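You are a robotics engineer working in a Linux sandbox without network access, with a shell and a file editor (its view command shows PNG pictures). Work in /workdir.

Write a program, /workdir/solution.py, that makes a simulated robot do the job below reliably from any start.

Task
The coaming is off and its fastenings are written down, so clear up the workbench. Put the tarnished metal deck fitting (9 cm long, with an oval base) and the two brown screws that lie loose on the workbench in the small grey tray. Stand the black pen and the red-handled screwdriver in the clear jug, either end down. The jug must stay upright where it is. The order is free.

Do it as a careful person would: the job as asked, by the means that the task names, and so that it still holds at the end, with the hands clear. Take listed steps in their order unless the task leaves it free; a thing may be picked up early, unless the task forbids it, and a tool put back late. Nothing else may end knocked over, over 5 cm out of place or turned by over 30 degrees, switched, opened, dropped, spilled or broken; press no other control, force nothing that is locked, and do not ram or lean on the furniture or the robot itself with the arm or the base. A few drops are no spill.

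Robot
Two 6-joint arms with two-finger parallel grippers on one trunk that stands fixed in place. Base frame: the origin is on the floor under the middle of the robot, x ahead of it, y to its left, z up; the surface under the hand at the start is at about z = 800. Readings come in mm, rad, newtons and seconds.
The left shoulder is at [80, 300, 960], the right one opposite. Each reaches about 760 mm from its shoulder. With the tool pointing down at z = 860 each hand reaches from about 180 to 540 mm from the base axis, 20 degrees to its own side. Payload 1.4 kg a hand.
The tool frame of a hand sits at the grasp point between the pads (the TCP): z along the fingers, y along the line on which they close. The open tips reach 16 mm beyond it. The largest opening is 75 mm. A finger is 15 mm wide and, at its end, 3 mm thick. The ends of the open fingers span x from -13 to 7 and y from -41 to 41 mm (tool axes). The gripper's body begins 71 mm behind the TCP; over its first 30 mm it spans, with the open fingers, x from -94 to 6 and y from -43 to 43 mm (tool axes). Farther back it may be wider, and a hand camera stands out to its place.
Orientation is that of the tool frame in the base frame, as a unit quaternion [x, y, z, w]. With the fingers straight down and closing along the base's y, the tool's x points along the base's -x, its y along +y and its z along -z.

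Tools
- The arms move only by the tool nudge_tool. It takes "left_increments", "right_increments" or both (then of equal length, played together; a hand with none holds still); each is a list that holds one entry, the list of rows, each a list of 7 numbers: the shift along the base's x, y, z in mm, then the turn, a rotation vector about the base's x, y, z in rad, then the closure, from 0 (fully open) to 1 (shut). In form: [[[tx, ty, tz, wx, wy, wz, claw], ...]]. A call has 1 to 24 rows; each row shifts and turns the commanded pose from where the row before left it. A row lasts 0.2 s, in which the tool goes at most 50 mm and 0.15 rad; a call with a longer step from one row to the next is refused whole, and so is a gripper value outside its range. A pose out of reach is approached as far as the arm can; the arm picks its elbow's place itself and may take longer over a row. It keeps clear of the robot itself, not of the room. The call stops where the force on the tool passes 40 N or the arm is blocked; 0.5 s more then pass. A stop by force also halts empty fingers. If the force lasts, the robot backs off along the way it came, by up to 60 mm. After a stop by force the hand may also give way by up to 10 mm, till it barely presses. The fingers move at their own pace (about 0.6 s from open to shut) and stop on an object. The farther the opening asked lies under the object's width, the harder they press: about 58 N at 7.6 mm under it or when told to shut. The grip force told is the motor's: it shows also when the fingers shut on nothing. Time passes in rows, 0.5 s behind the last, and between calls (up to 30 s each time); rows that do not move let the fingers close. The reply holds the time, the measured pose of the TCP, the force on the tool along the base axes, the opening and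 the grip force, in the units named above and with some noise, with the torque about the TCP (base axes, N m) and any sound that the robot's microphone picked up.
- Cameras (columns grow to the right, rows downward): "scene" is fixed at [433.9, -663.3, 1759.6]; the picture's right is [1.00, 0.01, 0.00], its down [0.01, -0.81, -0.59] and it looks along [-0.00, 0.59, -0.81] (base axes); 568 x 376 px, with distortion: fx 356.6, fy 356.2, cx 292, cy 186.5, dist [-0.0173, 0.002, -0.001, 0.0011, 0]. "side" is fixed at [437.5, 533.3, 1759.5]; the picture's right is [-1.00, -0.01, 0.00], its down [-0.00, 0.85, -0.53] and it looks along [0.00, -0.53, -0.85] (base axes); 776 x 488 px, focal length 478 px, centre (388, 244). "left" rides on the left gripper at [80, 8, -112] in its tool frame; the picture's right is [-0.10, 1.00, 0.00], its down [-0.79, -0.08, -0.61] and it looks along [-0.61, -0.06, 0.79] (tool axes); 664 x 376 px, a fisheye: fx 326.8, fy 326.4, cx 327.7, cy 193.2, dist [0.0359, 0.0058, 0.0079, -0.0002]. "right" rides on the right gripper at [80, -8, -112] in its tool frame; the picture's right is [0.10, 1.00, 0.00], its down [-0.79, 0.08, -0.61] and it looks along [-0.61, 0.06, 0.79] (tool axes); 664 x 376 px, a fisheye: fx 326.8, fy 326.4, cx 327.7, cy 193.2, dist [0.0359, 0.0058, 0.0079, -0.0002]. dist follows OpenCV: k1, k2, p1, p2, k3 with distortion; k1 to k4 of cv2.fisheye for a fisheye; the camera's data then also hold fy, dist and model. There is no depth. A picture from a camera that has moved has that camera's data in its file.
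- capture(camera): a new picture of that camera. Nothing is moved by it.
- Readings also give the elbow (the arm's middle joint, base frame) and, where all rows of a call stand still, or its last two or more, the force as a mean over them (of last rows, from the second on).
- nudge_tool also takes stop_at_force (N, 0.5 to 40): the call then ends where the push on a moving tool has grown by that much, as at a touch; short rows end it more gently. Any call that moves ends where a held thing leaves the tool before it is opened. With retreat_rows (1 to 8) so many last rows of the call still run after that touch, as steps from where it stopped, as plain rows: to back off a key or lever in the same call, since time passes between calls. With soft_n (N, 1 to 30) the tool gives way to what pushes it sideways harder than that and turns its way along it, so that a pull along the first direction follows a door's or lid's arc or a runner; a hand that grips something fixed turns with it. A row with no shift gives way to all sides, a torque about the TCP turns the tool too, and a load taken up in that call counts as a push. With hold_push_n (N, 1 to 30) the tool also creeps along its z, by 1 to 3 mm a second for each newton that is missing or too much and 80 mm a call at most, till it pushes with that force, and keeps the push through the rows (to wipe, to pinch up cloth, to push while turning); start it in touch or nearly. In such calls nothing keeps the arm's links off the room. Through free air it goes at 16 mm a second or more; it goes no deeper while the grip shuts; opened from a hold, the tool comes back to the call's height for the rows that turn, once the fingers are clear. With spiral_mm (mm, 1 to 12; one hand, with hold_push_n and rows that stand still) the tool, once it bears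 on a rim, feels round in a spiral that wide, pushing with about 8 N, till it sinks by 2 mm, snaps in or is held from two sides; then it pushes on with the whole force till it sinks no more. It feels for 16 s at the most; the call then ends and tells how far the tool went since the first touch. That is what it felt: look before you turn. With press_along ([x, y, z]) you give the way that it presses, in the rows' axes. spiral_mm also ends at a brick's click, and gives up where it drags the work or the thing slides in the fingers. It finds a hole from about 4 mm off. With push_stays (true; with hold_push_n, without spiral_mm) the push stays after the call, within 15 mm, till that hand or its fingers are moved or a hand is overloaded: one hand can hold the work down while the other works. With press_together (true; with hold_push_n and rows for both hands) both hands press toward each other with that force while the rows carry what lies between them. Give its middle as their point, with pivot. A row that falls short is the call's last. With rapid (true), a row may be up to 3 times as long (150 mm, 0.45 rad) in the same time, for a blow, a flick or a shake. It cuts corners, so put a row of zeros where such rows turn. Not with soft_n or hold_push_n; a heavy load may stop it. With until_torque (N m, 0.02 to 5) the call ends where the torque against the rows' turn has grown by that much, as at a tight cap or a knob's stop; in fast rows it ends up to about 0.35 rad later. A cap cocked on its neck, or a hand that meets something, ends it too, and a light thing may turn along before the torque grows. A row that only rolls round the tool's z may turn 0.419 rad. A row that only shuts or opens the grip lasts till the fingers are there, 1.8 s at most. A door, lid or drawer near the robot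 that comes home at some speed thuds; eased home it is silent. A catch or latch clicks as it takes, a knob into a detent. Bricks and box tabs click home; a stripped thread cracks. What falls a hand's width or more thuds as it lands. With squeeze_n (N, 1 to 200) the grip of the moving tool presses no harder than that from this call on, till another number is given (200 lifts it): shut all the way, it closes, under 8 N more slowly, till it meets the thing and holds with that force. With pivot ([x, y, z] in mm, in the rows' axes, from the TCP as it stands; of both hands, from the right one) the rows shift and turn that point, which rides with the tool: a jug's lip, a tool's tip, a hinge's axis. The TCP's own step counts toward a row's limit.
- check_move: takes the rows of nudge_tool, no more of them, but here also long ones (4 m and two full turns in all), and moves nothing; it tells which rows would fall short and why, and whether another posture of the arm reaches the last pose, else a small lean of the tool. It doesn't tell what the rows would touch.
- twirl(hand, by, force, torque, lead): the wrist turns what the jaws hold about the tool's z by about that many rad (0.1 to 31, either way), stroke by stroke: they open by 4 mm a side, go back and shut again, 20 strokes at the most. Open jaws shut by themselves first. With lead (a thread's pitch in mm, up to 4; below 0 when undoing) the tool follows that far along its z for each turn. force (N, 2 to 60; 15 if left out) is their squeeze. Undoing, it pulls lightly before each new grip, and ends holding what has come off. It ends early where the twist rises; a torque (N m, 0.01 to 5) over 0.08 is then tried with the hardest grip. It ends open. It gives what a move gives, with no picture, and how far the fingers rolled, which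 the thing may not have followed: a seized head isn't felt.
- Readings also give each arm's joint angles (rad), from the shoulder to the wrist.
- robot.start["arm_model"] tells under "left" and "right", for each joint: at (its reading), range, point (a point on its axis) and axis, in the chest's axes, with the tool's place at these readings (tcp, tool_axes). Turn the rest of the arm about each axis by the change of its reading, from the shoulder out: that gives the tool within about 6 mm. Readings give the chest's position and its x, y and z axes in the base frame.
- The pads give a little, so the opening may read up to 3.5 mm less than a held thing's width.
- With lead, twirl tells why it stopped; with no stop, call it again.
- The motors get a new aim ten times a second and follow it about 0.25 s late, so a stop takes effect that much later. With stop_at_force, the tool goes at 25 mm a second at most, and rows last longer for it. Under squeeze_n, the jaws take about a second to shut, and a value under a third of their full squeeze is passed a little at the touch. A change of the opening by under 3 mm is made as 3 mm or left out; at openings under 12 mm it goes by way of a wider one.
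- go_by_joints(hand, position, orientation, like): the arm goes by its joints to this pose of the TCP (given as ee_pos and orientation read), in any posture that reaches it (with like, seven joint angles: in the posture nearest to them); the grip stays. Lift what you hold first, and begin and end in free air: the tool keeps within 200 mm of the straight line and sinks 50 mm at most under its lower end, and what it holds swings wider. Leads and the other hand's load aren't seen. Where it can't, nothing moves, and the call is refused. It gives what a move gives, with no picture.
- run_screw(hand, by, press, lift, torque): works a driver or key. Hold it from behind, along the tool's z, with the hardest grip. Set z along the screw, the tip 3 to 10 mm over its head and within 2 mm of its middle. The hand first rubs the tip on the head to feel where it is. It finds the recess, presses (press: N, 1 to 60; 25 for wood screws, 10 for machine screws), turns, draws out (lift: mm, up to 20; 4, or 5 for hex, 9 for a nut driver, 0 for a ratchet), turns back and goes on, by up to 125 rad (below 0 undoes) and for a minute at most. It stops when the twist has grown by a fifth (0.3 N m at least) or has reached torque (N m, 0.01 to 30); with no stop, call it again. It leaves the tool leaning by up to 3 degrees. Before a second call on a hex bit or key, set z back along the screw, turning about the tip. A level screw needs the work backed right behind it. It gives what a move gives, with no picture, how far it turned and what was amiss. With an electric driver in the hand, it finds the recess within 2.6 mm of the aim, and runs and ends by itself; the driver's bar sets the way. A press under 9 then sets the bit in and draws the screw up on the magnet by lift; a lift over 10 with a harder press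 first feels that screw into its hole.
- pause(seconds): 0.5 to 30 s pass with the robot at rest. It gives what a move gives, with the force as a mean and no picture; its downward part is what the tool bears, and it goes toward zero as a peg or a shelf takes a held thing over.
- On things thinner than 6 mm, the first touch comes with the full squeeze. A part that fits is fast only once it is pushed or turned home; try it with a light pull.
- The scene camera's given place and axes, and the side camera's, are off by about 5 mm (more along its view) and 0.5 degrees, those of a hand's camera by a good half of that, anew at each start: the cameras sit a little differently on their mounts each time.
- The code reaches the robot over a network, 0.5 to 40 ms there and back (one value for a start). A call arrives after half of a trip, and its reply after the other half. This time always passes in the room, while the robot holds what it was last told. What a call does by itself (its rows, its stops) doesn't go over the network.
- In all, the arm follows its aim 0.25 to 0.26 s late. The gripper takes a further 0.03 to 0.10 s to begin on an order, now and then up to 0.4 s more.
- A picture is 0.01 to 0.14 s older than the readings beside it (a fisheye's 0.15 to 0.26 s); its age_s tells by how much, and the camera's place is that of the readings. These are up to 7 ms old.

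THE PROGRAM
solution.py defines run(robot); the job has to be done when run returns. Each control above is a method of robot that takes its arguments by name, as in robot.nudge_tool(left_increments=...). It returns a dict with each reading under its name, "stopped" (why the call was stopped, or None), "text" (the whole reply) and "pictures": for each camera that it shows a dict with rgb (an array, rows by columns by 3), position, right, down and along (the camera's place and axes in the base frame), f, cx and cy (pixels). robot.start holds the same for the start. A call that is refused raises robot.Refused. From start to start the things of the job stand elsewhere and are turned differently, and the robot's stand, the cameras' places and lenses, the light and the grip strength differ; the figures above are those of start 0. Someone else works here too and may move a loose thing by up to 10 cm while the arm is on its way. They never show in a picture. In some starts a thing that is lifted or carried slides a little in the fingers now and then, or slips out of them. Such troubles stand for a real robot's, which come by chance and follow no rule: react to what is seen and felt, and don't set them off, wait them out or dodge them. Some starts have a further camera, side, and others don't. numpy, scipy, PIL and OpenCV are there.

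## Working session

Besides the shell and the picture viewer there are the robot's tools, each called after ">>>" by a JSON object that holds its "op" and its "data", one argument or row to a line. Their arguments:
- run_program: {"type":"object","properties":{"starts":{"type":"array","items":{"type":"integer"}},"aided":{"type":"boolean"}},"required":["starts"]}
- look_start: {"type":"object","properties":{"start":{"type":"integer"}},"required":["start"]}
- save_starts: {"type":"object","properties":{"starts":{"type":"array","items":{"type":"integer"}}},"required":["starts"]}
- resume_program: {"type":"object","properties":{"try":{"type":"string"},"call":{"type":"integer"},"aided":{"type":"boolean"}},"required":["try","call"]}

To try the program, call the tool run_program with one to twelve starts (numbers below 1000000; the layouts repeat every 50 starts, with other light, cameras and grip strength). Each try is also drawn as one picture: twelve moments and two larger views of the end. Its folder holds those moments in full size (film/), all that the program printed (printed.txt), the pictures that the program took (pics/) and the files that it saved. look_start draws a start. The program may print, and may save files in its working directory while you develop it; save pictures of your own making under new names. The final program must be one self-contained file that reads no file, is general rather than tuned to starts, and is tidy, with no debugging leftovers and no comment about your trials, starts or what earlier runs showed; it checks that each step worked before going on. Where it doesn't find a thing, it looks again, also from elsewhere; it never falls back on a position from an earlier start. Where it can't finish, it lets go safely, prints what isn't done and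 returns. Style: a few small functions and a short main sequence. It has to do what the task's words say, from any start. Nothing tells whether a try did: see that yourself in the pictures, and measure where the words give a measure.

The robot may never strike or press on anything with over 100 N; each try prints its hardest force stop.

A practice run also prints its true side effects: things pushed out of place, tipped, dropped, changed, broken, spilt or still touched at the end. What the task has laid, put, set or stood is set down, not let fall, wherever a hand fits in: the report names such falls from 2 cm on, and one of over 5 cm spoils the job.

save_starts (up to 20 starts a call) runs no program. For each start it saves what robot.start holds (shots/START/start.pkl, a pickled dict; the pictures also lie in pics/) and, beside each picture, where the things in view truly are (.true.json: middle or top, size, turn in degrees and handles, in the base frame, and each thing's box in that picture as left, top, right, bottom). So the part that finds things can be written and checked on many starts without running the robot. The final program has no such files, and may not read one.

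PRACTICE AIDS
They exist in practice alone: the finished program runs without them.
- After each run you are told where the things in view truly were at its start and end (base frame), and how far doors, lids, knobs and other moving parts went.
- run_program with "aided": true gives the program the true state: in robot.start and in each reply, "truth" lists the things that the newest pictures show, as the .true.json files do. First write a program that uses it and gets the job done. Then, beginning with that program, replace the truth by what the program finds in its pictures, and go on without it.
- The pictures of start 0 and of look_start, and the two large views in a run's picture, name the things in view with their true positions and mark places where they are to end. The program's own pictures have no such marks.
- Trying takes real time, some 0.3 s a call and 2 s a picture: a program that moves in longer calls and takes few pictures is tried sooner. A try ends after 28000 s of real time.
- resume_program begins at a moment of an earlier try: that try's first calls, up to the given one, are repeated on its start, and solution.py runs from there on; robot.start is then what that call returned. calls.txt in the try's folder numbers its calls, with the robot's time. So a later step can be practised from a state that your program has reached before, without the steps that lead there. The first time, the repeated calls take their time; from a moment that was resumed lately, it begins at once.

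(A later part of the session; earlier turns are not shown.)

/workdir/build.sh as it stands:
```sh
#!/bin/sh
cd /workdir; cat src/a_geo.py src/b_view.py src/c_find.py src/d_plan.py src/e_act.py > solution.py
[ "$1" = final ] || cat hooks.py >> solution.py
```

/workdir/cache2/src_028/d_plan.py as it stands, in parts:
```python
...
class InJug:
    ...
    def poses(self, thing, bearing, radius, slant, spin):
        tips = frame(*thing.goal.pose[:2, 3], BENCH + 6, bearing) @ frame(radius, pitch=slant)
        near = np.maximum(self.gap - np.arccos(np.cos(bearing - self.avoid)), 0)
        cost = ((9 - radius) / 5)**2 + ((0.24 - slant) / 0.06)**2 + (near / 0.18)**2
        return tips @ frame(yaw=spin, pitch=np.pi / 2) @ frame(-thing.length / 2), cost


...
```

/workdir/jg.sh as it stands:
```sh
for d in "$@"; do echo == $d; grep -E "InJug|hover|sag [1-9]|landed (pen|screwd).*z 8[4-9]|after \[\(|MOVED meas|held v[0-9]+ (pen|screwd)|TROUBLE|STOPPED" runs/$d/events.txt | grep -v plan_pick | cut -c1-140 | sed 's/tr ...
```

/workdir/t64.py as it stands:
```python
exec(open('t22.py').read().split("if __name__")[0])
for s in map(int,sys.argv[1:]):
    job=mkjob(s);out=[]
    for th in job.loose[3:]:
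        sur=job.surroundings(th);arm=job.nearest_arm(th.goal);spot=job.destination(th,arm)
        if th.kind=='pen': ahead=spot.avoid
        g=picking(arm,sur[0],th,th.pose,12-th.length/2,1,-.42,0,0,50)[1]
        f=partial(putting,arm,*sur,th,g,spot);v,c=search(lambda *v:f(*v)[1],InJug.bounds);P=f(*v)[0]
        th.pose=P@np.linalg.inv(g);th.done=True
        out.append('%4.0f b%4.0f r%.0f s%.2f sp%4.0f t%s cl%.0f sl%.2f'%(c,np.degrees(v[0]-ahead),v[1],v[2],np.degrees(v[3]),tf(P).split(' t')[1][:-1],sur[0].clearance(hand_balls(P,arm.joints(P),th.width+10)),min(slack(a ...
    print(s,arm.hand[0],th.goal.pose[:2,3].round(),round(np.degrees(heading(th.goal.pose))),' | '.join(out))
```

>>> {"op": "run_program", "data": {
  "starts": [175,152,220,227,233,270,325,377,383,428,470,526],
  "aided": true
}}

```text
start 175: the program ran to its end; ended at 408 s after 230 calls; force stops 0; side effects: none; picture: runs/030_start175/film.png
truly, at the start (base frame, mm): red screwdriver middle [431.0, -181.0, 813.0], turned -74.0 degrees; measuring jug middle [495.0, 0.0, 872.0], turned 0.0 degrees; black pen middle [354.0, -293.0, 806.0], turned -105.0 degrees; old bronze screw middle [390.0, 84.0, 805.0], turned 5.0 degrees; screw tray middle [407.0, 245.0, 816.0], turned 79.0 degrees; old bronze screw middle [301.0, 161.0, 805.0], turned -23.0 degrees; fairlead middle [523.0, 187.0, 820.0], turned -67.0 degrees; spare pack release button middle [423.0, -340.0, 825.0], slid to -0.0 (shut 0.0, open 4.0); battery pack middle [480.0, -340.0, 822.0], turned 180.0 degrees; wooden wedge middle [520.0, 390.0, 809.0], turned -180.0 degrees; wooden wedge middle [520.0, 436.0, 809.0], turned -180.0 degrees; wooden wedge middle [520.0, 482.0, 809.0], turned -180.0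 degrees; battery charger middle [510.0, -485.0, 824.0], turned 90.0 degrees; forward toe rail middle [638.0, -302.0, 819.0], turned 90.0 degrees; aft toe rail middle [638.0, 343.0, 819.0], turned 90.0 degrees; sanding block middle [705.0, 360.0, 815.0], turned 92.0 degrees
truly, at the end (base frame, mm): red screwdriver middle [490.0, -28.0, 869.0], turned 109.0 degrees; measuring jug middle [495.0, 0.0, 872.0], turned 0.0 degrees; black pen middle [489.0, 27.0, 867.0], turned 69.0 degrees; old bronze screw middle [407.0, 278.0, 809.0], turned 87.0 degrees; screw tray middle [407.0, 245.0, 816.0], turned 79.0 degrees; old bronze screw middle [399.0, 273.0, 810.0], turned 19.0 degrees; fairlead middle [414.0, 237.0, 824.0], turned 61.0 degrees; spare pack release button middle [423.0, -340.0, 825.0], slid to -0.0 (shut 0.0, open 4.0); battery pack middle [480.0, -340.0, 822.0], turned 180.0 degrees; battery charger middle [510.0, -485.0, 824.0], turned 90.0 degrees; wooden wedge middle [520.0, 436.0, 809.0], turned -180.0 degrees; wooden wedge middle [520.0, 482.0, 809.0], turned -180.0 degrees; wooden wedge middle [520.0, 390.0, 809.0], turned -180.0 degrees; battery charger plug middle [495.0, -648.0, 875.0], turned -180.0 degrees; battery charger cord middle [508.0, -607.0, 811.0]; green extension plug middle [557.0, -702.0, 875.0], turned 90.0 degrees
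truly, parts that move: spare pack release button slides from 0 (shut) to 4 (open) mm: -0 at the start, -0 to -0 on the way, -0 at the end

start 152: the program ran to its end; ended at 397 s after 231 calls; force stops 0; side effects: none; picture: runs/030_start152/film.png
truly, at the start (base frame, mm): red screwdriver middle [363.0, -170.0, 813.0], turned 112.0 degrees; measuring jug middle [526.0, -149.0, 872.0], turned 170.0 degrees; black pen middle [382.0, -294.0, 806.0], turned -159.0 degrees; old bronze screw middle [486.0, -55.0, 805.0], turned 2.0 degrees; screw tray middle [363.0, 163.0, 816.0], turned 53.0 degrees; old bronze screw middle [383.0, 29.0, 805.0], turned -97.0 degrees; fairlead middle [617.0, 30.0, 820.0], turned 94.0 degrees; spare pack release button middle [473.0, -440.0, 825.0], slid to -0.0 (shut 0.0, open 4.0); wooden wedge middle [570.0, 290.0, 809.0], turned -180.0 degrees; wooden wedge middle [570.0, 336.0, 809.0], turned -180.0 degrees; wooden wedge middle [570.0, 382.0, 809.0], turned -180.0 degrees; battery pack middle [530.0, -440.0, 822.0], turned 180.0 degrees; aft toe rail middle [688.0, 243.0, 819.0], turned 90.0 degrees; forward toe rail middle [688.0, -402.0, 819.0], turned 90.0 degrees; battery charger middle [560.0, -585.0, 824.0], turned 90.0 degrees; sanding block middle [755.0, 260.0, 815.0], turned 92.0 degrees
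truly, at the end (base frame, mm): red screwdriver middle [541.0, -150.0, 852.0], turned 168.0 degrees; measuring jug middle [526.0, -148.0, 872.0], turned 170.0 degrees; black pen middle [553.0, -125.0, 867.0], turned 57.0 degrees; screw tray middle [363.0, 161.0, 816.0], turned 53.0 degrees; old bronze screw middle [381.0, 212.0, 807.0], turned -21.0 degrees; fairlead middle [362.0, 171.0, 828.0], turned -132.0 degrees; spare pack release button middle [473.0, -440.0, 825.0], slid to -0.0 (shut 0.0, open 4.0); battery pack middle [530.0, -440.0, 822.0], turned 180.0 degrees; wooden wedge middle [570.0, 382.0, 809.0], turned -180.0 degrees; wooden wedge middle [570.0, 336.0, 809.0], turned -180.0 degrees; battery charger middle [560.0, -585.0, 824.0], turned 90.0 degrees; wooden wedge middle [570.0, 290.0, 809.0], turned -180.0 degrees; battery charger plug middle [545.0, -748.0, 875.0], turned -180.0 degrees; battery charger cord middle [558.0, -707.0, 811.0]; forward toe rail middle [688.0, -402.0, 819.0], turned 90.0 degrees
truly, parts that move: spare pack release button slides from 0 (shut) to 4 (open) mm: -0 at the start, -0 to -0 on the way, -0 at the end

start 220: the program ran to its end; ended at 447 s after 255 calls; force stops 0; side effects: none; picture: runs/030_start220/film.png
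truly, at the start (base frame, mm): red screwdriver middle [528.0, -172.0, 813.0], turned 167.0 degrees; measuring jug middle [623.0, 19.0, 872.0], turned 106.0 degrees; black pen middle [531.0, -237.0, 806.0], turned -8.0 degrees; old bronze screw middle [433.0, 195.0, 805.0], turned 122.0 degrees; screw tray middle [475.0, 361.0, 816.0], turned -87.0 degrees; old bronze screw middle [523.0, 164.0, 805.0], turned -128.0 degrees; fairlead middle [628.0, 180.0, 820.0], turned -59.0 degrees; spare pack release button middle [523.0, -340.0, 825.0], slid to -0.0 (shut 0.0, open 4.0); battery pack middle [580.0, -340.0, 822.0], turned 180.0 degrees; wooden wedge middle [620.0, 390.0, 809.0], turned -180.0 degrees; wooden wedge middle [620.0, 436.0, 809.0], turned -180.0 degrees; wooden wedge middle [620.0, 482.0, 809.0], turned -180.0 degrees; battery charger middle [610.0, -485.0, 824.0], turned 90.0 degrees; aft toe rail middle [738.0, 343.0, 819.0], turned 90.0 degrees; forward toe rail middle [738.0, -302.0, 819.0], turned 90.0 degrees; battery charger cord middle [608.0, -607.0, 811.0]
truly, at the end (base frame, mm): red screwdriver middle [640.0, -22.0, 868.0], turned 117.0 degrees; measuring jug middle [623.0, 19.0, 872.0], turned 106.0 degrees; black pen middle [658.0, 2.0, 868.0], turned 0.0 degrees; old bronze screw middle [454.0, 390.0, 807.0], turned 170.0 degrees; screw tray middle [475.0, 357.0, 816.0], turned -87.0 degrees; old bronze screw middle [464.0, 383.0, 808.0], turned 177.0 degrees; fairlead middle [477.0, 350.0, 827.0], turned 92.0 degrees; spare pack release button middle [523.0, -340.0, 825.0], slid to -0.0 (shut 0.0, open 4.0); battery pack middle [580.0, -340.0, 822.0], turned 180.0 degrees; wooden wedge middle [620.0, 436.0, 809.0], turned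 -180.0 degrees; wooden wedge middle [620.0, 482.0, 809.0], turned -180.0 degrees; battery charger middle [610.0, -485.0, 824.0], turned 90.0 degrees; wooden wedge middle [620.0, 390.0, 809.0], turned -180.0 degrees; battery charger plug middle [595.0, -648.0, 875.0], turned -180.0 degrees; battery charger cord middle [608.0, -607.0, 811.0]
truly, parts that move: spare pack release button slides from 0 (shut) to 4 (open) mm: -0 at the start, -0 to -0 on the way, -0 at the end

start 227: the program ran to its end; ended at 389 s after 226 calls; force stops 0; side effects: none; picture: runs/030_start227/film.png
truly, at the start (base frame, mm): red screwdriver middle [437.0, -143.0, 813.0], turned -89.0 degrees; measuring jug middle [545.0, 0.0, 872.0], turned 0.0 degrees; black pen middle [565.0, -97.0, 806.0], turned -9.0 degrees; old bronze screw middle [353.0, 215.0, 805.0], turned 78.0 degrees; screw tray middle [536.0, 269.0, 816.0], turned -17.0 degrees; old bronze screw middle [255.0, 343.0, 805.0], turned -49.0 degrees; fairlead middle [464.0, 131.0, 820.0], turned 127.0 degrees; spare pack release button middle [473.0, -340.0, 825.0], slid to -0.0 (shut 0.0, open 4.0); battery pack middle [530.0, -340.0, 822.0], turned 180.0 degrees; wooden wedge middle [570.0, 390.0, 809.0], turned -180.0 degrees; wooden wedge middle [570.0, 436.0, 809.0], turned -180.0 degrees; wooden wedge middle [570.0, 482.0, 809.0], turned -180.0 degrees; battery charger middle [560.0, -485.0, 824.0], turned 90.0 degrees; forward toe rail middle [688.0, -302.0, 819.0], turned 90.0 degrees; aft toe rail middle [688.0, 343.0, 819.0], turned 90.0 degrees; battery charger cord middle [558.0, -607.0, 811.0]
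truly, at the end (base frame, mm): red screwdriver middle [540.0, 25.0, 869.0], turned -105.0 degrees; measuring jug middle [545.0, 0.0, 872.0], turned 0.0 degrees; black pen middle [559.0, -3.0, 866.0], turned 0.0 degrees; old bronze screw middle [502.0, 259.0, 811.0], turned -7.0 degrees; screw tray middle [536.0, 268.0, 816.0], turned -16.0 degrees; old bronze screw middle [504.0, 266.0, 808.0], turned 55.0 degrees; fairlead middle [546.0, 268.0, 829.0], turned 171.0 degrees; spare pack release button middle [473.0, -340.0, 825.0], slid to -0.0 (shut 0.0, open 4.0); battery pack middle [530.0, -340.0, 822.0], turned 180.0 degrees; wooden wedge middle [570.0, 436.0, 809.0], turned -180.0 degrees; wooden wedge middle [570.0, 482.0, 809.0], turned -180.0 degrees; battery charger middle [560.0, -485.0, 824.0], turned 90.0 degrees; wooden wedge middle [570.0, 390.0, 809.0], turned -180.0 degrees; battery charger plug middle [545.0, -648.0, 875.0], turned -180.0 degrees; battery charger cord middle [558.0, -607.0, 811.0]
truly, parts that move: spare pack release button slides from 0 (shut) to 4 (open) mm: -0 at the start, -0 to -0 on the way, -0 at the end

start 233: the program ran to its end; ended at 519 s after 293 calls; force stops 0; side effects: none; picture: runs/030_start233/film.png
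truly, at the start (base frame, mm): red screwdriver middle [378.0, -311.0, 813.0], turned -106.0 degrees; measuring jug middle [519.0, -32.0, 872.0], turned -86.0 degrees; black pen middle [566.0, -220.0, 806.0], turned 25.0 degrees; old bronze screw middle [302.0, 154.0, 805.0], turned -21.0 degrees; screw tray middle [480.0, 260.0, 816.0], turned 90.0 degrees; old bronze screw middle [374.0, 177.0, 805.0], turned -132.0 degrees; fairlead middle [594.0, 276.0, 820.0], turned 132.0 degrees; spare pack release button middle [473.0, -340.0, 825.0], slid to -0.0 (shut 0.0, open 4.0); battery pack middle [530.0, -340.0, 822.0], turned 180.0 degrees; wooden wedge middle [570.0, 390.0, 809.0], turned -180.0 degrees; wooden wedge middle [570.0, 436.0, 809.0], turned -180.0 degrees; wooden wedge middle [570.0, 482.0, 809.0], turned -180.0 degrees; battery charger middle [560.0, -485.0, 824.0], turned 90.0 degrees; forward toe rail middle [688.0, -302.0, 819.0], turned 90.0 degrees; aft toe rail middle [688.0, 343.0, 819.0], turned 90.0 degrees; battery charger cord middle [558.0, -607.0, 811.0]
truly, at the end (base frame, mm): red screwdriver middle [543.0, -18.0, 868.0], turned 174.0 degrees; measuring jug middle [519.0, -31.0, 872.0], turned -86.0 degrees; black pen middle [525.0, 12.0, 867.0], turned 78.0 degrees; old bronze screw middle [459.0, 289.0, 808.0], turned 9.0 degrees; screw tray middle [481.0, 257.0, 816.0], turned 90.0 degrees; old bronze screw middle [467.0, 313.0, 808.0], turned -176.0 degrees; fairlead middle [487.0, 236.0, 824.0], turned 117.0 degrees; spare pack release button middle [473.0, -340.0, 825.0], slid to -0.0 (shut 0.0, open 4.0); battery pack middle [530.0, -340.0, 822.0], turned 180.0 degrees; wooden wedge middle [570.0, 436.0, 809.0], turned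 -180.0 degrees; battery charger middle [560.0, -485.0, 824.0], turned 90.0 degrees; wooden wedge middle [570.0, 482.0, 809.0], turned -180.0 degrees; wooden wedge middle [570.0, 390.0, 809.0], turned -180.0 degrees; battery charger plug middle [545.0, -648.0, 875.0], turned -180.0 degrees; battery charger cord middle [558.0, -607.0, 811.0]; green extension plug middle [607.0, -702.0, 875.0], turned 90.0 degrees
truly, parts that move: spare pack release button slides from 0 (shut) to 4 (open) mm: -0 at the start, -0 to -0 on the way, -0 at the end
the pen isn't in the fingers
the pen has slipped out

start 270: the program ran to its end; ended at 566 s after 317 calls; force stops 0; side effects: none; picture: runs/030_start270/film.png
truly, at the start (base frame, mm): red screwdriver middle [528.0, -172.0, 813.0], turned 167.0 degrees; measuring jug middle [623.0, 19.0, 872.0], turned 106.0 degrees; black pen middle [531.0, -237.0, 806.0], turned -8.0 degrees; old bronze screw middle [433.0, 195.0, 805.0], turned 122.0 degrees; screw tray middle [475.0, 361.0, 816.0], turned -87.0 degrees; old bronze screw middle [523.0, 164.0, 805.0], turned -128.0 degrees; fairlead middle [628.0, 180.0, 820.0], turned -59.0 degrees; spare pack release button middle [523.0, -340.0, 825.0], slid to -0.0 (shut 0.0, open 4.0); battery pack middle [580.0, -340.0, 822.0], turned 180.0 degrees; wooden wedge middle [620.0, 390.0, 809.0], turned -180.0 degrees; wooden wedge middle [620.0, 436.0, 809.0], turned -180.0 degrees; wooden wedge middle [620.0, 482.0, 809.0], turned -180.0 degrees; battery charger middle [610.0, -485.0, 824.0], turned 90.0 degrees; aft toe rail middle [738.0, 343.0, 819.0], turned 90.0 degrees; forward toe rail middle [738.0, -302.0, 819.0], turned 90.0 degrees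; battery charger cord middle [608.0, -607.0, 811.0]
truly, at the end (base frame, mm): red screwdriver middle [643.0, -25.0, 869.0], turned 121.0 degrees; measuring jug middle [623.0, 19.0, 872.0], turned 106.0 degrees; black pen middle [657.0, 13.0, 867.0], turned 26.0 degrees; old bronze screw middle [460.0, 382.0, 808.0], turned -141.0 degrees; screw tray middle [476.0, 353.0, 816.0], turned -86.0 degrees; old bronze screw middle [459.0, 396.0, 808.0], turned -158.0 degrees; fairlead middle [477.0, 360.0, 816.0], turned -44.0 degrees; spare pack release button middle [523.0, -340.0, 825.0], slid to -0.0 (shut 0.0, open 4.0); battery pack middle [580.0, -340.0, 822.0], turned 180.0 degrees; wooden wedge middle [620.0, 436.0, 809.0], turned -180.0 degrees; wooden wedge middle [620.0, 482.0, 809.0], turned -180.0 degrees; wooden wedge middle [620.0, 390.0, 809.0], turned -180.0 degrees; battery charger middle [610.0, -485.0, 824.0], turned 90.0 degrees; battery charger plug middle [595.0, -648.0, 875.0], turned -180.0 degrees; battery charger cord middle [608.0, -607.0, 811.0]
truly, parts that move: spare pack release button slides from 0 (shut) to 4 (open) mm: -0 at the start, -0 to -0 on the way, -0 at the end
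the fitting has slipped out

start 325: the program ran to its end; ended at 405 s after 233 calls; force stops 0; side effects: none; picture: runs/030_start325/film.png
truly, at the start (base frame, mm): red screwdriver middle [431.0, -181.0, 813.0], turned -74.0 degrees; measuring jug middle [495.0, 0.0, 872.0], turned 0.0 degrees; black pen middle [354.0, -293.0, 806.0], turned -105.0 degrees; old bronze screw middle [390.0, 84.0, 805.0], turned 5.0 degrees; screw tray middle [407.0, 245.0, 816.0], turned 79.0 degrees; old bronze screw middle [301.0, 161.0, 805.0], turned -23.0 degrees; fairlead middle [523.0, 187.0, 820.0], turned -67.0 degrees; spare pack release button middle [423.0, -340.0, 825.0], slid to -0.0 (shut 0.0, open 4.0); battery pack middle [480.0, -340.0, 822.0], turned 180.0 degrees; wooden wedge middle [520.0, 390.0, 809.0], turned -180.0 degrees; wooden wedge middle [520.0, 436.0, 809.0], turned -180.0 degrees; wooden wedge middle [520.0, 482.0, 809.0], turned -180.0 degrees; battery charger middle [510.0, -485.0, 824.0], turned 90.0 degrees; forward toe rail middle [638.0, -302.0, 819.0], turned 90.0 degrees; aft toe rail middle [638.0, 343.0, 819.0], turned 90.0 degrees; sanding block middle [705.0, 360.0, 815.0], turned 92.0 degrees
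truly, at the end (base frame, mm): red screwdriver middle [492.0, -26.0, 869.0], turned 104.0 degrees; measuring jug middle [496.0, -1.0, 872.0], turned 0.0 degrees; black pen middle [488.0, 25.0, 866.0], turned 63.0 degrees; screw tray middle [407.0, 243.0, 816.0], turned 79.0 degrees; old bronze screw middle [398.0, 283.0, 807.0], turned 0.0 degrees; fairlead middle [411.0, 254.0, 829.0], turned 81.0 degrees; spare pack release button middle [423.0, -340.0, 825.0], slid to -0.0 (shut 0.0, open 4.0); battery pack middle [480.0, -340.0, 822.0], turned 180.0 degrees; battery charger middle [510.0, -485.0, 824.0], turned 90.0 degrees; wooden wedge middle [520.0, 436.0, 809.0], turned -180.0 degrees; wooden wedge middle [520.0, 482.0, 809.0], turned -180.0 degrees; wooden wedge middle [520.0, 390.0, 809.0], turned -180.0 degrees; battery charger plug middle [495.0, -648.0, 875.0], turned -180.0 degrees; battery charger cord middle [508.0, -607.0, 811.0]; aft toe rail middle [638.0, 343.0, 819.0], turned 90.0 degrees; forward toe rail middle [638.0, -302.0, 819.0], turned 90.0 degrees
truly, parts that move: spare pack release button slides from 0 (shut) to 4 (open) mm: -0 at the start, -0 to -0 on the way, -0 at the end; sheet winch turns from 0 (shut) to 360 (open) degrees: 0 at the start, 0 to 0 on the way, 0 at the end

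start 377: the program ran to its end; ended at 398 s after 226 calls; force stops 0; side effects: none; picture: runs/030_start377/film.png
truly, at the start (base frame, mm): red screwdriver middle [437.0, -143.0, 813.0], turned -89.0 degrees; measuring jug middle [545.0, 0.0, 872.0], turned 0.0 degrees; black pen middle [565.0, -97.0, 806.0], turned -9.0 degrees; old bronze screw middle [353.0, 215.0, 805.0], turned 78.0 degrees; screw tray middle [536.0, 269.0, 816.0], turned -17.0 degrees; old bronze screw middle [255.0, 343.0, 805.0], turned -49.0 degrees; fairlead middle [464.0, 131.0, 820.0], turned 127.0 degrees; spare pack release button middle [473.0, -340.0, 825.0], slid to -0.0 (shut 0.0, open 4.0); battery pack middle [530.0, -340.0, 822.0], turned 180.0 degrees; wooden wedge middle [570.0, 390.0, 809.0], turned -180.0 degrees; wooden wedge middle [570.0, 436.0, 809.0], turned -180.0 degrees; wooden wedge middle [570.0, 482.0, 809.0], turned -180.0 degrees; battery charger middle [560.0, -485.0, 824.0], turned 90.0 degrees; forward toe rail middle [688.0, -302.0, 819.0], turned 90.0 degrees; aft toe rail middle [688.0, 343.0, 819.0], turned 90.0 degrees; battery charger cord middle [558.0, -607.0, 811.0]
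truly, at the end (base frame, mm): red screwdriver middle [538.0, 24.0, 868.0], turned -107.0 degrees; measuring jug middle [545.0, 0.0, 872.0], turned 0.0 degrees; black pen middle [561.0, -2.0, 867.0], turned 1.0 degrees; old bronze screw middle [503.0, 269.0, 808.0], turned 165.0 degrees; screw tray middle [536.0, 274.0, 816.0], turned -17.0 degrees; old bronze screw middle [526.0, 251.0, 808.0], turned 52.0 degrees; fairlead middle [544.0, 281.0, 827.0], turned 171.0 degrees; spare pack release button middle [473.0, -340.0, 825.0], slid to -0.0 (shut 0.0, open 4.0); battery pack middle [530.0, -340.0, 822.0], turned 180.0 degrees; wooden wedge middle [570.0, 436.0, 809.0], turned -180.0 degrees; wooden wedge middle [570.0, 482.0, 809.0], turned -180.0 degrees; wooden wedge middle [570.0, 390.0, 809.0], turned -180.0 degrees; battery charger middle [560.0, -485.0, 824.0], turned 90.0 degrees; battery charger plug middle [545.0, -648.0, 875.0], turned -180.0 degrees; battery charger cord middle [558.0, -607.0, 811.0]
truly, parts that move: spare pack release button slides from 0 (shut) to 4 (open) mm: -0 at the start, -0 to -0 on the way, -0 at the end

start 383: the program ran to its end; ended at 383 s after 227 calls; force stops 0; side effects: none; picture: runs/030_start383/film.png
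truly, at the start (base frame, mm): red screwdriver middle [378.0, -311.0, 813.0], turned -106.0 degrees; measuring jug middle [519.0, -32.0, 872.0], turned -86.0 degrees; black pen middle [566.0, -220.0, 806.0], turned 25.0 degrees; old bronze screw middle [302.0, 154.0, 805.0], turned -21.0 degrees; screw tray middle [480.0, 260.0, 816.0], turned 90.0 degrees; old bronze screw middle [374.0, 177.0, 805.0], turned -132.0 degrees; fairlead middle [594.0, 276.0, 820.0], turned 132.0 degrees; spare pack release button middle [473.0, -340.0, 825.0], slid to -0.0 (shut 0.0, open 4.0); battery pack middle [530.0, -340.0, 822.0], turned 180.0 degrees; wooden wedge middle [570.0, 390.0, 809.0], turned -180.0 degrees; wooden wedge middle [570.0, 436.0, 809.0], turned -180.0 degrees; wooden wedge middle [570.0, 482.0, 809.0], turned -180.0 degrees; battery charger middle [560.0, -485.0, 824.0], turned 90.0 degrees; forward toe rail middle [688.0, -302.0, 819.0], turned 90.0 degrees; aft toe rail middle [688.0, 343.0, 819.0], turned 90.0 degrees; battery charger cord middle [558.0, -607.0, 811.0]
truly, at the end (base frame, mm): red screwdriver middle [543.0, -21.0, 868.0], turned 174.0 degrees; measuring jug middle [519.0, -32.0, 872.0], turned -86.0 degrees; black pen middle [516.0, -13.0, 846.0], turned 93.0 degrees; old bronze screw middle [460.0, 283.0, 808.0], turned 5.0 degrees; screw tray middle [481.0, 254.0, 816.0], turned 90.0 degrees; old bronze screw middle [468.0, 294.0, 809.0], turned -179.0 degrees; fairlead middle [479.0, 243.0, 824.0], turned -130.0 degrees; spare pack release button middle [473.0, -340.0, 825.0], slid to -0.0 (shut 0.0, open 4.0); battery pack middle [530.0, -340.0, 822.0], turned 180.0 degrees; wooden wedge middle [570.0, 436.0, 809.0], turned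 -180.0 degrees; battery charger middle [560.0, -485.0, 824.0], turned 90.0 degrees; wooden wedge middle [570.0, 482.0, 809.0], turned -180.0 degrees; wooden wedge middle [570.0, 390.0, 809.0], turned -180.0 degrees; battery charger plug middle [545.0, -648.0, 875.0], turned -180.0 degrees; battery charger cord middle [558.0, -607.0, 811.0]; green extension plug middle [607.0, -702.0, 875.0], turned 90.0 degrees
truly, parts that move: spare pack release button slides from 0 (shut) to 4 (open) mm: -0 at the start, -0 to -0 on the way, -0 at the end

start 428: the program ran to its end; ended at 404 s after 238 calls; force stops 0; side effects: none; picture: runs/030_start428/film.png
truly, at the start (base frame, mm): red screwdriver middle [402.0, -368.0, 813.0], turned -134.0 degrees; measuring jug middle [441.0, -103.0, 872.0], turned 150.0 degrees; black pen middle [635.0, -136.0, 806.0], turned 79.0 degrees; old bronze screw middle [430.0, 79.0, 805.0], turned -30.0 degrees; screw tray middle [467.0, 192.0, 816.0], turned 18.0 degrees; old bronze screw middle [327.0, 292.0, 805.0], turned 17.0 degrees; fairlead middle [652.0, 210.0, 820.0], turned 150.0 degrees; spare pack release button middle [523.0, -390.0, 825.0], slid to -0.0 (shut 0.0, open 4.0); battery pack middle [580.0, -390.0, 822.0], turned 180.0 degrees; wooden wedge middle [620.0, 340.0, 809.0], turned -180.0 degrees; wooden wedge middle [620.0, 386.0, 809.0], turned -180.0 degrees; wooden wedge middle [620.0, 432.0, 809.0], turned -180.0 degrees; battery charger middle [610.0, -535.0, 824.0], turned 90.0 degrees; aft toe rail middle [738.0, 293.0, 819.0], turned 90.0 degrees; forward toe rail middle [738.0, -352.0, 819.0], turned 90.0 degrees; sanding block middle [805.0, 310.0, 815.0], turned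 92.0 degrees
truly, at the end (base frame, mm): red screwdriver middle [486.0, -121.0, 868.0], turned 128.0 degrees; measuring jug middle [442.0, -103.0, 872.0], turned 150.0 degrees; black pen middle [457.0, -86.0, 865.0], turned 77.0 degrees; old bronze screw middle [490.0, 218.0, 812.0], turned -40.0 degrees; screw tray middle [466.0, 191.0, 816.0], turned 18.0 degrees; old bronze screw middle [495.0, 223.0, 808.0], turned -84.0 degrees; fairlead middle [464.0, 187.0, 824.0], turned 179.0 degrees; spare pack release button middle [523.0, -390.0, 825.0], slid to -0.0 (shut 0.0, open 4.0); battery pack middle [580.0, -390.0, 822.0], turned 180.0 degrees; wooden wedge middle [620.0, 432.0, 809.0], turned -180.0 degrees; wooden wedge middle [620.0, 386.0, 809.0], turned -180.0 degrees; battery charger middle [610.0, -535.0, 824.0], turned 90.0 degrees; wooden wedge middle [620.0, 340.0, 809.0], turned -180.0 degrees; battery charger plug middle [595.0, -698.0, 875.0], turned -180.0 degrees; battery charger cord middle [608.0, -657.0, 811.0]
truly, parts that move: spare pack release button slides from 0 (shut) to 4 (open) mm: -0 at the start, -0 to -0 on the way, -0 at the end

start 470: the program ran to its end; ended at 476 s after 270 calls; force stops 0; side effects: none; picture: runs/030_start470/film.png
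truly, at the start (base frame, mm): red screwdriver middle [528.0, -172.0, 813.0], turned 167.0 degrees; measuring jug middle [623.0, 19.0, 872.0], turned 106.0 degrees; black pen middle [531.0, -237.0, 806.0], turned -8.0 degrees; old bronze screw middle [433.0, 195.0, 805.0], turned 122.0 degrees; screw tray middle [475.0, 361.0, 816.0], turned -87.0 degrees; old bronze screw middle [523.0, 164.0, 805.0], turned -128.0 degrees; fairlead middle [628.0, 180.0, 820.0], turned -59.0 degrees; spare pack release button middle [523.0, -340.0, 825.0], slid to -0.0 (shut 0.0, open 4.0); battery pack middle [580.0, -340.0, 822.0], turned 180.0 degrees; wooden wedge middle [620.0, 390.0, 809.0], turned -180.0 degrees; wooden wedge middle [620.0, 436.0, 809.0], turned -180.0 degrees; wooden wedge middle [620.0, 482.0, 809.0], turned -180.0 degrees; battery charger middle [610.0, -485.0, 824.0], turned 90.0 degrees; aft toe rail middle [738.0, 343.0, 819.0], turned 90.0 degrees; forward toe rail middle [738.0, -302.0, 819.0], turned 90.0 degrees; battery charger cord middle [608.0, -607.0, 811.0]
truly, at the end (base frame, mm): red screwdriver middle [641.0, -27.0, 868.0], turned 92.0 degrees; measuring jug middle [623.0, 19.0, 872.0], turned 106.0 degrees; black pen middle [661.0, 4.0, 869.0], turned 180.0 degrees; screw tray middle [476.0, 354.0, 816.0], turned -87.0 degrees; fairlead middle [472.0, 363.0, 829.0], turned 91.0 degrees; spare pack release button middle [523.0, -340.0, 825.0], slid to -0.0 (shut 0.0, open 4.0); battery pack middle [580.0, -340.0, 822.0], turned 180.0 degrees; battery charger middle [610.0, -485.0, 824.0], turned 90.0 degrees; wooden wedge middle [620.0, 436.0, 809.0], turned -180.0 degrees; wooden wedge middle [620.0, 482.0, 809.0], turned -180.0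 degrees; wooden wedge middle [620.0, 390.0, 809.0], turned -180.0 degrees; battery charger plug middle [595.0, -648.0, 875.0], turned -180.0 degrees; battery charger cord middle [608.0, -607.0, 811.0]
truly, parts that move: spare pack release button slides from 0 (shut) to 4 (open) mm: -0 at the start, -0 to -0 on the way, -0 at the end
the screwdriver isn't in the fingers

start 526: the program ran to its end; ended at 411 s after 233 calls; force stops 0; side effects: none; picture: runs/030_start526/film.png
truly, at the start (base frame, mm): red screwdriver middle [389.0, -45.0, 813.0], turned 111.0 degrees; measuring jug middle [539.0, -96.0, 872.0], turned -93.0 degrees; black pen middle [542.0, -244.0, 806.0], turned -152.0 degrees; old bronze screw middle [450.0, 61.0, 805.0], turned -108.0 degrees; screw tray middle [398.0, 264.0, 816.0], turned -93.0 degrees; old bronze screw middle [315.0, 143.0, 805.0], turned 52.0 degrees; fairlead middle [550.0, 85.0, 820.0], turned 117.0 degrees; spare pack release button middle [423.0, -390.0, 825.0], slid to -0.0 (shut 0.0, open 4.0); battery pack middle [480.0, -390.0, 822.0], turned 180.0 degrees; wooden wedge middle [520.0, 340.0, 809.0], turned -180.0 degrees; wooden wedge middle [520.0, 386.0, 809.0], turned -180.0 degrees; wooden wedge middle [520.0, 432.0, 809.0], turned -180.0 degrees; aft toe rail middle [638.0, 293.0, 819.0], turned 90.0 degrees; forward toe rail middle [638.0, -352.0, 819.0], turned 90.0 degrees; battery charger middle [510.0, -535.0, 824.0], turned 90.0 degrees; sanding block middle [705.0, 310.0, 815.0], turned 92.0 degrees
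truly, at the end (base frame, mm): red screwdriver middle [549.0, -58.0, 867.0], turned -108.0 degrees; measuring jug middle [539.0, -96.0, 872.0], turned -93.0 degrees; black pen middle [568.0, -92.0, 867.0], turned -26.0 degrees; old bronze screw middle [389.0, 298.0, 807.0], turned 86.0 degrees; screw tray middle [402.0, 264.0, 816.0], turned -93.0 degrees; old bronze screw middle [398.0, 298.0, 808.0], turned -97.0 degrees; fairlead middle [405.0, 259.0, 824.0], turned -118.0 degrees; spare pack release button middle [423.0, -390.0, 825.0], slid to -0.0 (shut 0.0, open 4.0); battery pack middle [480.0, -390.0, 822.0], turned 180.0 degrees; wooden wedge middle [520.0, 432.0, 809.0], turned -180.0 degrees; wooden wedge middle [520.0, 386.0, 809.0], turned -180.0 degrees; battery charger middle [510.0, -535.0, 824.0], turned 90.0 degrees; wooden wedge middle [520.0, 340.0, 809.0], turned -180.0 degrees; battery charger plug middle [495.0, -698.0, 875.0], turned -180.0 degrees; battery charger cord middle [508.0, -657.0, 811.0]; forward toe rail middle [638.0, -352.0, 819.0], turned 90.0 degrees
truly, parts that move: spare pack release button slides from 0 (shut) to 4 (open) mm: -0 at the start, -0 to -0 on the way, -0 at the end
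```

```bash
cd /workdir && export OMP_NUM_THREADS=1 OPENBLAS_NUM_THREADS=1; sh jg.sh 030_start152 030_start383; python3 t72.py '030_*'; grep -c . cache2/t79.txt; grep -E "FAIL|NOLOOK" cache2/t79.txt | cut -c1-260
```

```text
== 030_start152
 280.4 plan_put InJug (550,-129,930|h66 t58 l0) 1.0 clear 14
 286.6   held v22 pen w 12.6  [4. 1. 2.]
 286.6   sag 1 score [-1.6, -1.6]
 286.6 plan_put InJug (548,-128,930|h66 t58 l1) 1.0 clear 14
 291.9   hover est-plan 1 true foot over rim 49.0 true-est [-1.  1. -1.]
 301.1   landed pen true-est [-2. -3. -2.] z 869.0 tilt 78
 306.5   after [('ck pen', 72, 867.0)]
 335.0 plan_put InJug (561,-162,929|h-31 t58 l0) 6.6 clear 10
 341.1   held v24 screwdriver w 25.3  [ 7.  4. -1.]
 341.1   sag 2 score [-1.7, -1.6]
 341.1 plan_put InJug (561,-163,929|h-32 t59 l2) 6.7 clear 10
 346.3   hover est-plan -7 true foot over rim 35.0 true-est [-3.  1. -7.]
 353.4   landed screwdriver true-est [-4.  2. -7.] z 869.0 tilt 80
 358.4   after [('driver', 54, 852.0), ('ck pen', 71, 867.0)]
== 030_start383
 263.1 plan_put InJug (540,-27,931|h-7 t55 l2) 1.4 clear 14
 269.5   held v22 pen w 12.6  [ 1. -1.  2.]
 269.5   sag 1 score [-1.7, -1.7]
 269.5 plan_put InJug (523,3,931|h68 t56 l-1) 1.7 clear 13
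 276.6   hover est-plan 4 true foot over rim 53.0 true-est [-3. -1. -0.]
 285.6   landed pen true-est [-3. -2. -0.] z 869.0 tilt 78
 290.4   after [('ck pen', 54, 846.0)]
 316.3 plan_put InJug (545,-21,927|h-7 t57 l0) 7.1 clear 10
 323.1   held v24 screwdriver w 25.3  [ 4. -0. -2.]
 323.1 plan_put InJug (540,-24,928|h-8 t57 l1) 7.0 clear 10
 328.6   hover est-plan -4 true foot over rim 40.0 true-est [ 1.  0. -5.]
 335.7   landed screwdriver true-est [-1.  2. -5.] z 870.0 tilt 83
 340.3   after [('driver', 75, 868.0), ('ck pen', 53, 846.0)]
030_152 tcp r24 b  75 miss(  1, -2) te( -3,  1) tip(  7,  2) z867 | tcp r23 b -32 miss(  1,  1) te( -4, -0) tip( 35, 14) z852 apart 41
030_175 tcp r22 b  82 miss(  3, -2) te( -2, -1) tip(  8, -2) z867 | tcp r25 b -74 miss(  4,  2) te(  1,  1) tip( 17,  2) z869 apart 24
030_220 tcp r27 b  11 miss(  5, -3) te( -5, -2) tip( 12, -4) z868 | tcp r26 b -66 miss(  3,  2) te( -1, -1) tip( 13,  0) z868 apart 12
030_227 tcp r26 b -13 miss(  2,  3) te( -3, -1) tip( 20,  2) z866 | tcp r25 b  76 miss(  5, -3) te( -2, -1) tip( 11, -4) z869 apart 18
030_233 tcp r20 b  57 miss(  3, -1) te( -2,  3) tip(  6,  1) z867 | tcp r27 b -15 miss(  3,  4) te( -5,  3) tip(  8,  1) z868 apart 9
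030_270 tcp r23 b  21 miss(  4, -3) te( -3, -1) tip( 14, -3) z867 | tcp r25 b -63 miss(  4,  1) te( -3, -1) tip( 21,  0) z869 apart 21
030_325 tcp r23 b  90 miss(  2, -1) te( -3,  0) tip(  6,  2) z866 | tcp r25 b -69 miss(  5,  3) te( -1,  0) tip( 14,  4) z869 apart 21
030_377 tcp r25 b -16 miss(  4,  1) te( -3,  0) tip( 20,  4) z867 | tcp r25 b  63 miss(  3, -0) te( -1,  0) tip(  9, -0) z868 apart 19
030_383 tcp r20 b  75 miss(  3, -2) te( -3,  2) tip(-35,-10) z846 | tcp r24 b -20 miss(  2,  2) te( -2,  2) tip(  9, -0) z868 apart 34
030_428 tcp r23 b  77 miss(  1, -2) te( -3,  4) tip( -1,  5) z865 | tcp r26 b  -4 miss(  5,  4) te( -0,  3) tip( 24, -0) z868 apart 28
030_470 tcp r27 b   9 miss(  5, -3) te( -3, -0) tip( 15, -2) z869 | tcp r24 b -55 miss(  2,  0) te( -4,  1) tip( 23, -0) z868 apart 20
030_526 tcp r22 b -24 miss(  3,  4) te(  0, -1) tip( 10,  1) z867 | tcp r24 b  70 miss(  2, -3) te( -4, -1) tip(  5, -2) z867 apart 9
35
121 screw 1211 FAIL0 [372. -40.] -89 {'jug': 28} | screw 5 | fittin 12 | pen 12 | screwd 7 | screw 1211 FAIL1 [372. -40.] -89 {'jug': 28}
```

```bash
cd /workdir && python3 ev.py 030_start470 030_start270 030_start233 | cut -c1-170; grep -E "screw |fitting|fairlead|bronze" runs/030_start470/events.txt | grep -vE "screwd" | tail -22 | cut -c1-150
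```

```text
== 030_start470
 154.7    MOVED screw tray [476. 353. 816.] by 8
 256.9 find pen v21 1.40 (359,42|63) off(3,1,178) z806 reg 0.5deg 1.2mm
 284.9 plan_put InJug (654,8,928|h0 t66 l0) 8.1 clear 9
 300.1   touch high -3.9 miss [ 5.7 -1.8] [-0.7 -1.6  0. ] Fz 3.3 w 9.7
 382.9 TROUBLE pick the screwdriver isn't in the fingers
 475.3 end cpu 150
== 030_start270
 112.7    MOVED screw tray [477. 356. 816.] by 5
 190.9   held v19 fitting w 0.0 true centre in planned frame [ -39.  -78. -142.]
 195.5 TROUBLE put the fitting has slipped out
 377.7 plan_put InJug (639,-19,929|h-56 t66 l-0) 12.7 clear 6
 390.0   touch high 6.2 miss [ 2.9 -2.5] [-0.5 -0.4 -0.1] Fz 2.6 w 25.2
 469.3 find fitting v38 1.62 (565,240|6) off(13,-15,3) z812 reg 0.2deg 0.5mm
 473.2 find fitting v39 1.59 (566,240|6) off(14,-15,3) z812 reg 0.2deg 0.9mm
 473.2 plan_pick fitting left (562,239,818|h7 t19 l2) open 69 InTray [6.6, 14.3]
 485.1   touch high 9.4 miss [2.8 1.1] [ 0.3 -0.1  0.1] Fz 4.9 w 69.0
 495.7   held v40 fitting w 23.4 true centre in planned frame [-15.  11.   2.]
 495.7 plan_put InTray (473,337,822|h63 t21 l4) 5.0 clear 8
 503.9   touch high 31.1 miss [-0.1 -2.8] [-1.  -0.5 -0.2] Fz 5.2 w 23.4
 510.1   held v41 fitting w 23.4 true centre in planned frame [-16.  10.   2.]
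 510.1 plan_put InTray (473,344,822|h-51 t18 l-1) 5.0 clear 8
 522.0   touch high 11.1 miss [-0.9  1.3] [-0.1  0.2  0.4] Fz 4.6 w 23.4
 564.7 end cpu 200
== 030_start233
  75.9 find screw v14 0.79 (308,152|160) off(6,-2,1) z805 reg 0.2deg 1.4mm
 138.8 plan_put InTray (467,285,820|h6 t10 l18) 6.9 clear 16
 147.0   touch high 8.3 miss [0.7 0.8] [-0.1 -0.2  0.1] Fz 5.4 w 3.5
 178.1   LAG [-11.  -1. -38.] [-0.  4. -0.]
 182.1 plan_put InTray (481,243,823|h-51 t29 l-4) 5.6 clear 8
 193.1   touch high -0.5 miss [ 5.5 -2.2] [-0.9 -1.6 -0. ] Fz 2.9 w 29.6
 265.0 TROUBLE pick the pen isn't in the fingers
 296.0   held v23 pen w 0.0 true centre in planned frame [ 71. 295.  41.]
 302.1 TROUBLE put the pen has slipped out
 395.7 find tray v26 0.53 (484,253|89) off(3,-4,-1) z816 
 518.0 find tray v40 0.56 (484,254|92) off(3,-3,2) z816 
 518.0 end cpu 186
 107.5    MOVED old bronze screw [462. 393. 809.] by 200
 107.5   landed screw true-est [ 2. -3.  2.] z 809.0 tilt 15
 111.5 plan_pick screw left (518,161,817|h50 t8 l-2) open 45 InTray [7.0, 14.2]
 119.1 find screw v16 0.76 (520,162|52) off(-3,-2,-0) z805 reg 0.4deg 1.4mm
 119.1 plan_pick screw left (519,161,817|h51 t7 l1) open 43 InTray [7.3, 14.2]
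 141.3    MOVED old bronze screw [424. 450. 974.] by 161
 141.3   held v17 screw w 3.6 true centre in planned frame [ 4. -2.  2.]
 150.7    MOVED old bronze screw [465. 368. 809.] by 25
 150.7   landed screw true-est [ 4. -2.  2.] z 809.0 tilt 7
 154.7    MOVED old bronze screw [463. 385. 808.] by 8
 154.7    MOVED screw tray [476. 353. 816.] by 8
 154.7 plan_pick fitting left (618,193,818|h-62 t33 l4) open 73 InTray [12.2, 16.2]
 161.9 find fitting v18 1.55 (632,185|123) off(4,5,2) z820 reg 0.3deg 2.1mm
 161.9 plan_pick fitting left (622,199,818|h-59 t33 l5) open 70 InTray [12.4, 16.1]
 189.0    MOVED fairlead [559. 330. 973.] by 225
 189.0   held v19 fitting w 27.2 true centre in planned frame [-3. -0. 16.]
 198.3    MOVED fairlead [470. 368. 830.] by 173
 198.3   landed fitting true-est [ 2.  6. 18.] z 830.0 tilt 4
 202.3    MOVED fairlead [472. 363. 829.] by 5
 475.3 find fitting v28 0.41 (296,156|89) done 
 475.3 find screw v28 0.12 (580,374|0) done 
 475.3 find screw v28 0.12 (580,374|0) done 
```

```bash
cd /workdir && export OMP_NUM_THREADS=1 OPENBLAS_NUM_THREADS=1; sed -i 's|cost = ((9 - radius) / 5)\*\*2 + ((0.24 - slant) / 0.06)\*\*2|cost = ((13 - radius) / 4)**2 + ((0.24 - slant) / 0.055)**2|' src/d_plan.py && grep -n "radius) / " src/d_plan.py && python3 t64.py 0 1 2 3 4 5 8 9 10 11 15 20 21 29 31 34 37 39
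```

```text
121:        cost = ((13 - radius) / 4)**2 + ((0.24 - slant) / 0.055)**2 + (near / 0.18)**2
0 r [611. -23.] 96   10 b -38 r12 s0.15 sp 203 t58 l3 cl7 sl0.25 |   15 b  41 r12 s0.13 sp 154 t59 l-3 cl4 sl0.26
1 r [ 475. -100.] 0    2 b -50 r11 s0.19 sp 182 t55 l0 cl14 sl0.31 |    8 b  38 r11 s0.15 sp 181 t57 l0 cl10 sl0.60
2 r [ 546. -152.] 170    2 b  49 r11 s0.18 sp 176 t56 l-1 cl15 sl0.31 |    8 b -46 r9 s0.14 sp 180 t58 l0 cl12 sl0.38
3 r [ 575. -100.] 0    3 b  50 r11 s0.19 sp 166 t55 l-3 cl12 sl0.30 |    8 b -36 r11 s0.14 sp 182 t58 l0 cl10 sl0.34
4 r [625. -50.] 0   10 b  39 r12 s0.15 sp 157 t58 l-3 cl7 sl0.24 |   16 b -31 r14 s0.10 sp 192 t60 l1 cl8 sl0.24
5 l [575.   0.] 0    6 b  43 r13 s0.16 sp 162 t57 l-3 cl10 sl0.23 |   10 b -35 r11 s0.13 sp 191 t59 l1 cl10 sl0.27
8 r [539. -51.] 89    2 b -48 r11 s0.19 sp 190 t55 l2 cl13 sl0.31 |    9 b  43 r11 s0.13 sp 178 t58 l-0 cl10 sl0.31
9 l [581.   3.] -98    6 b -41 r12 s0.17 sp 199 t57 l3 cl10 sl0.23 |   12 b  35 r10 s0.14 sp 165 t58 l-2 cl8 sl0.29
10 r [595. -70.] -86    4 b  43 r12 s0.18 sp 163 t56 l-3 cl11 sl0.29 |   10 b -36 r12 s0.13 sp 187 t59 l1 cl10 sl0.30
11 l [610.  20.] 80   10 b  39 r12 s0.15 sp 158 t58 l-3 cl8 sl0.23 |   15 b -43 r13 s0.14 sp 208 t59 l4 cl3 sl0.26
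15 r [529. -62.] -5    2 b  47 r11 s0.19 sp 173 t55 l-1 cl14 sl0.31 |    9 b -41 r11 s0.14 sp 181 t58 l0 cl10 sl0.41
20 r [629.  -0.] 106   16 b  42 r13 s0.11 sp 149 t61 l-3 cl4 sl0.23 |   21 b -41 r11 s0.10 sp 209 t61 l3 cl4 sl0.17
21 r [630. -74.] 81    9 b  40 r13 s0.15 sp 159 t58 l-3 cl8 sl0.22 |   14 b -36 r12 s0.11 sp 195 t60 l2 cl7 sl0.24
29 r [ 650. -182.] 98    7 b  40 r11 s0.16 sp 161 t57 l-3 cl10 sl0.27 |   12 b -40 r12 s0.13 sp 197 t59 l2 cl7 sl0.28
31 r [ 408. -162.] 73    2 b  50 r11 s0.19 sp 177 t55 l-0 cl14 sl0.33 |    7 b -46 r11 s0.15 sp 182 t57 l0 cl10 sl0.44
34 r [ 575. -100.] 0    3 b  48 r12 s0.19 sp 167 t55 l-2 cl12 sl0.30 |    9 b -40 r10 s0.14 sp 183 t58 l0 cl10 sl0.28
37 r [431. -42.] 9    2 b  49 r11 s0.18 sp 179 t55 l-0 cl14 sl0.35 |    8 b -49 r10 s0.15 sp 180 t58 l-0 cl10 sl0.35
39 l [575.   0.] 0    6 b  40 r13 s0.17 sp 161 t57 l-3 cl10 sl0.27 |   11 b -35 r11 s0.13 sp 191 t59 l1 cl10 sl0.28
```

```bash
cd /workdir && ./build.sh
```

```text
(no output)
```

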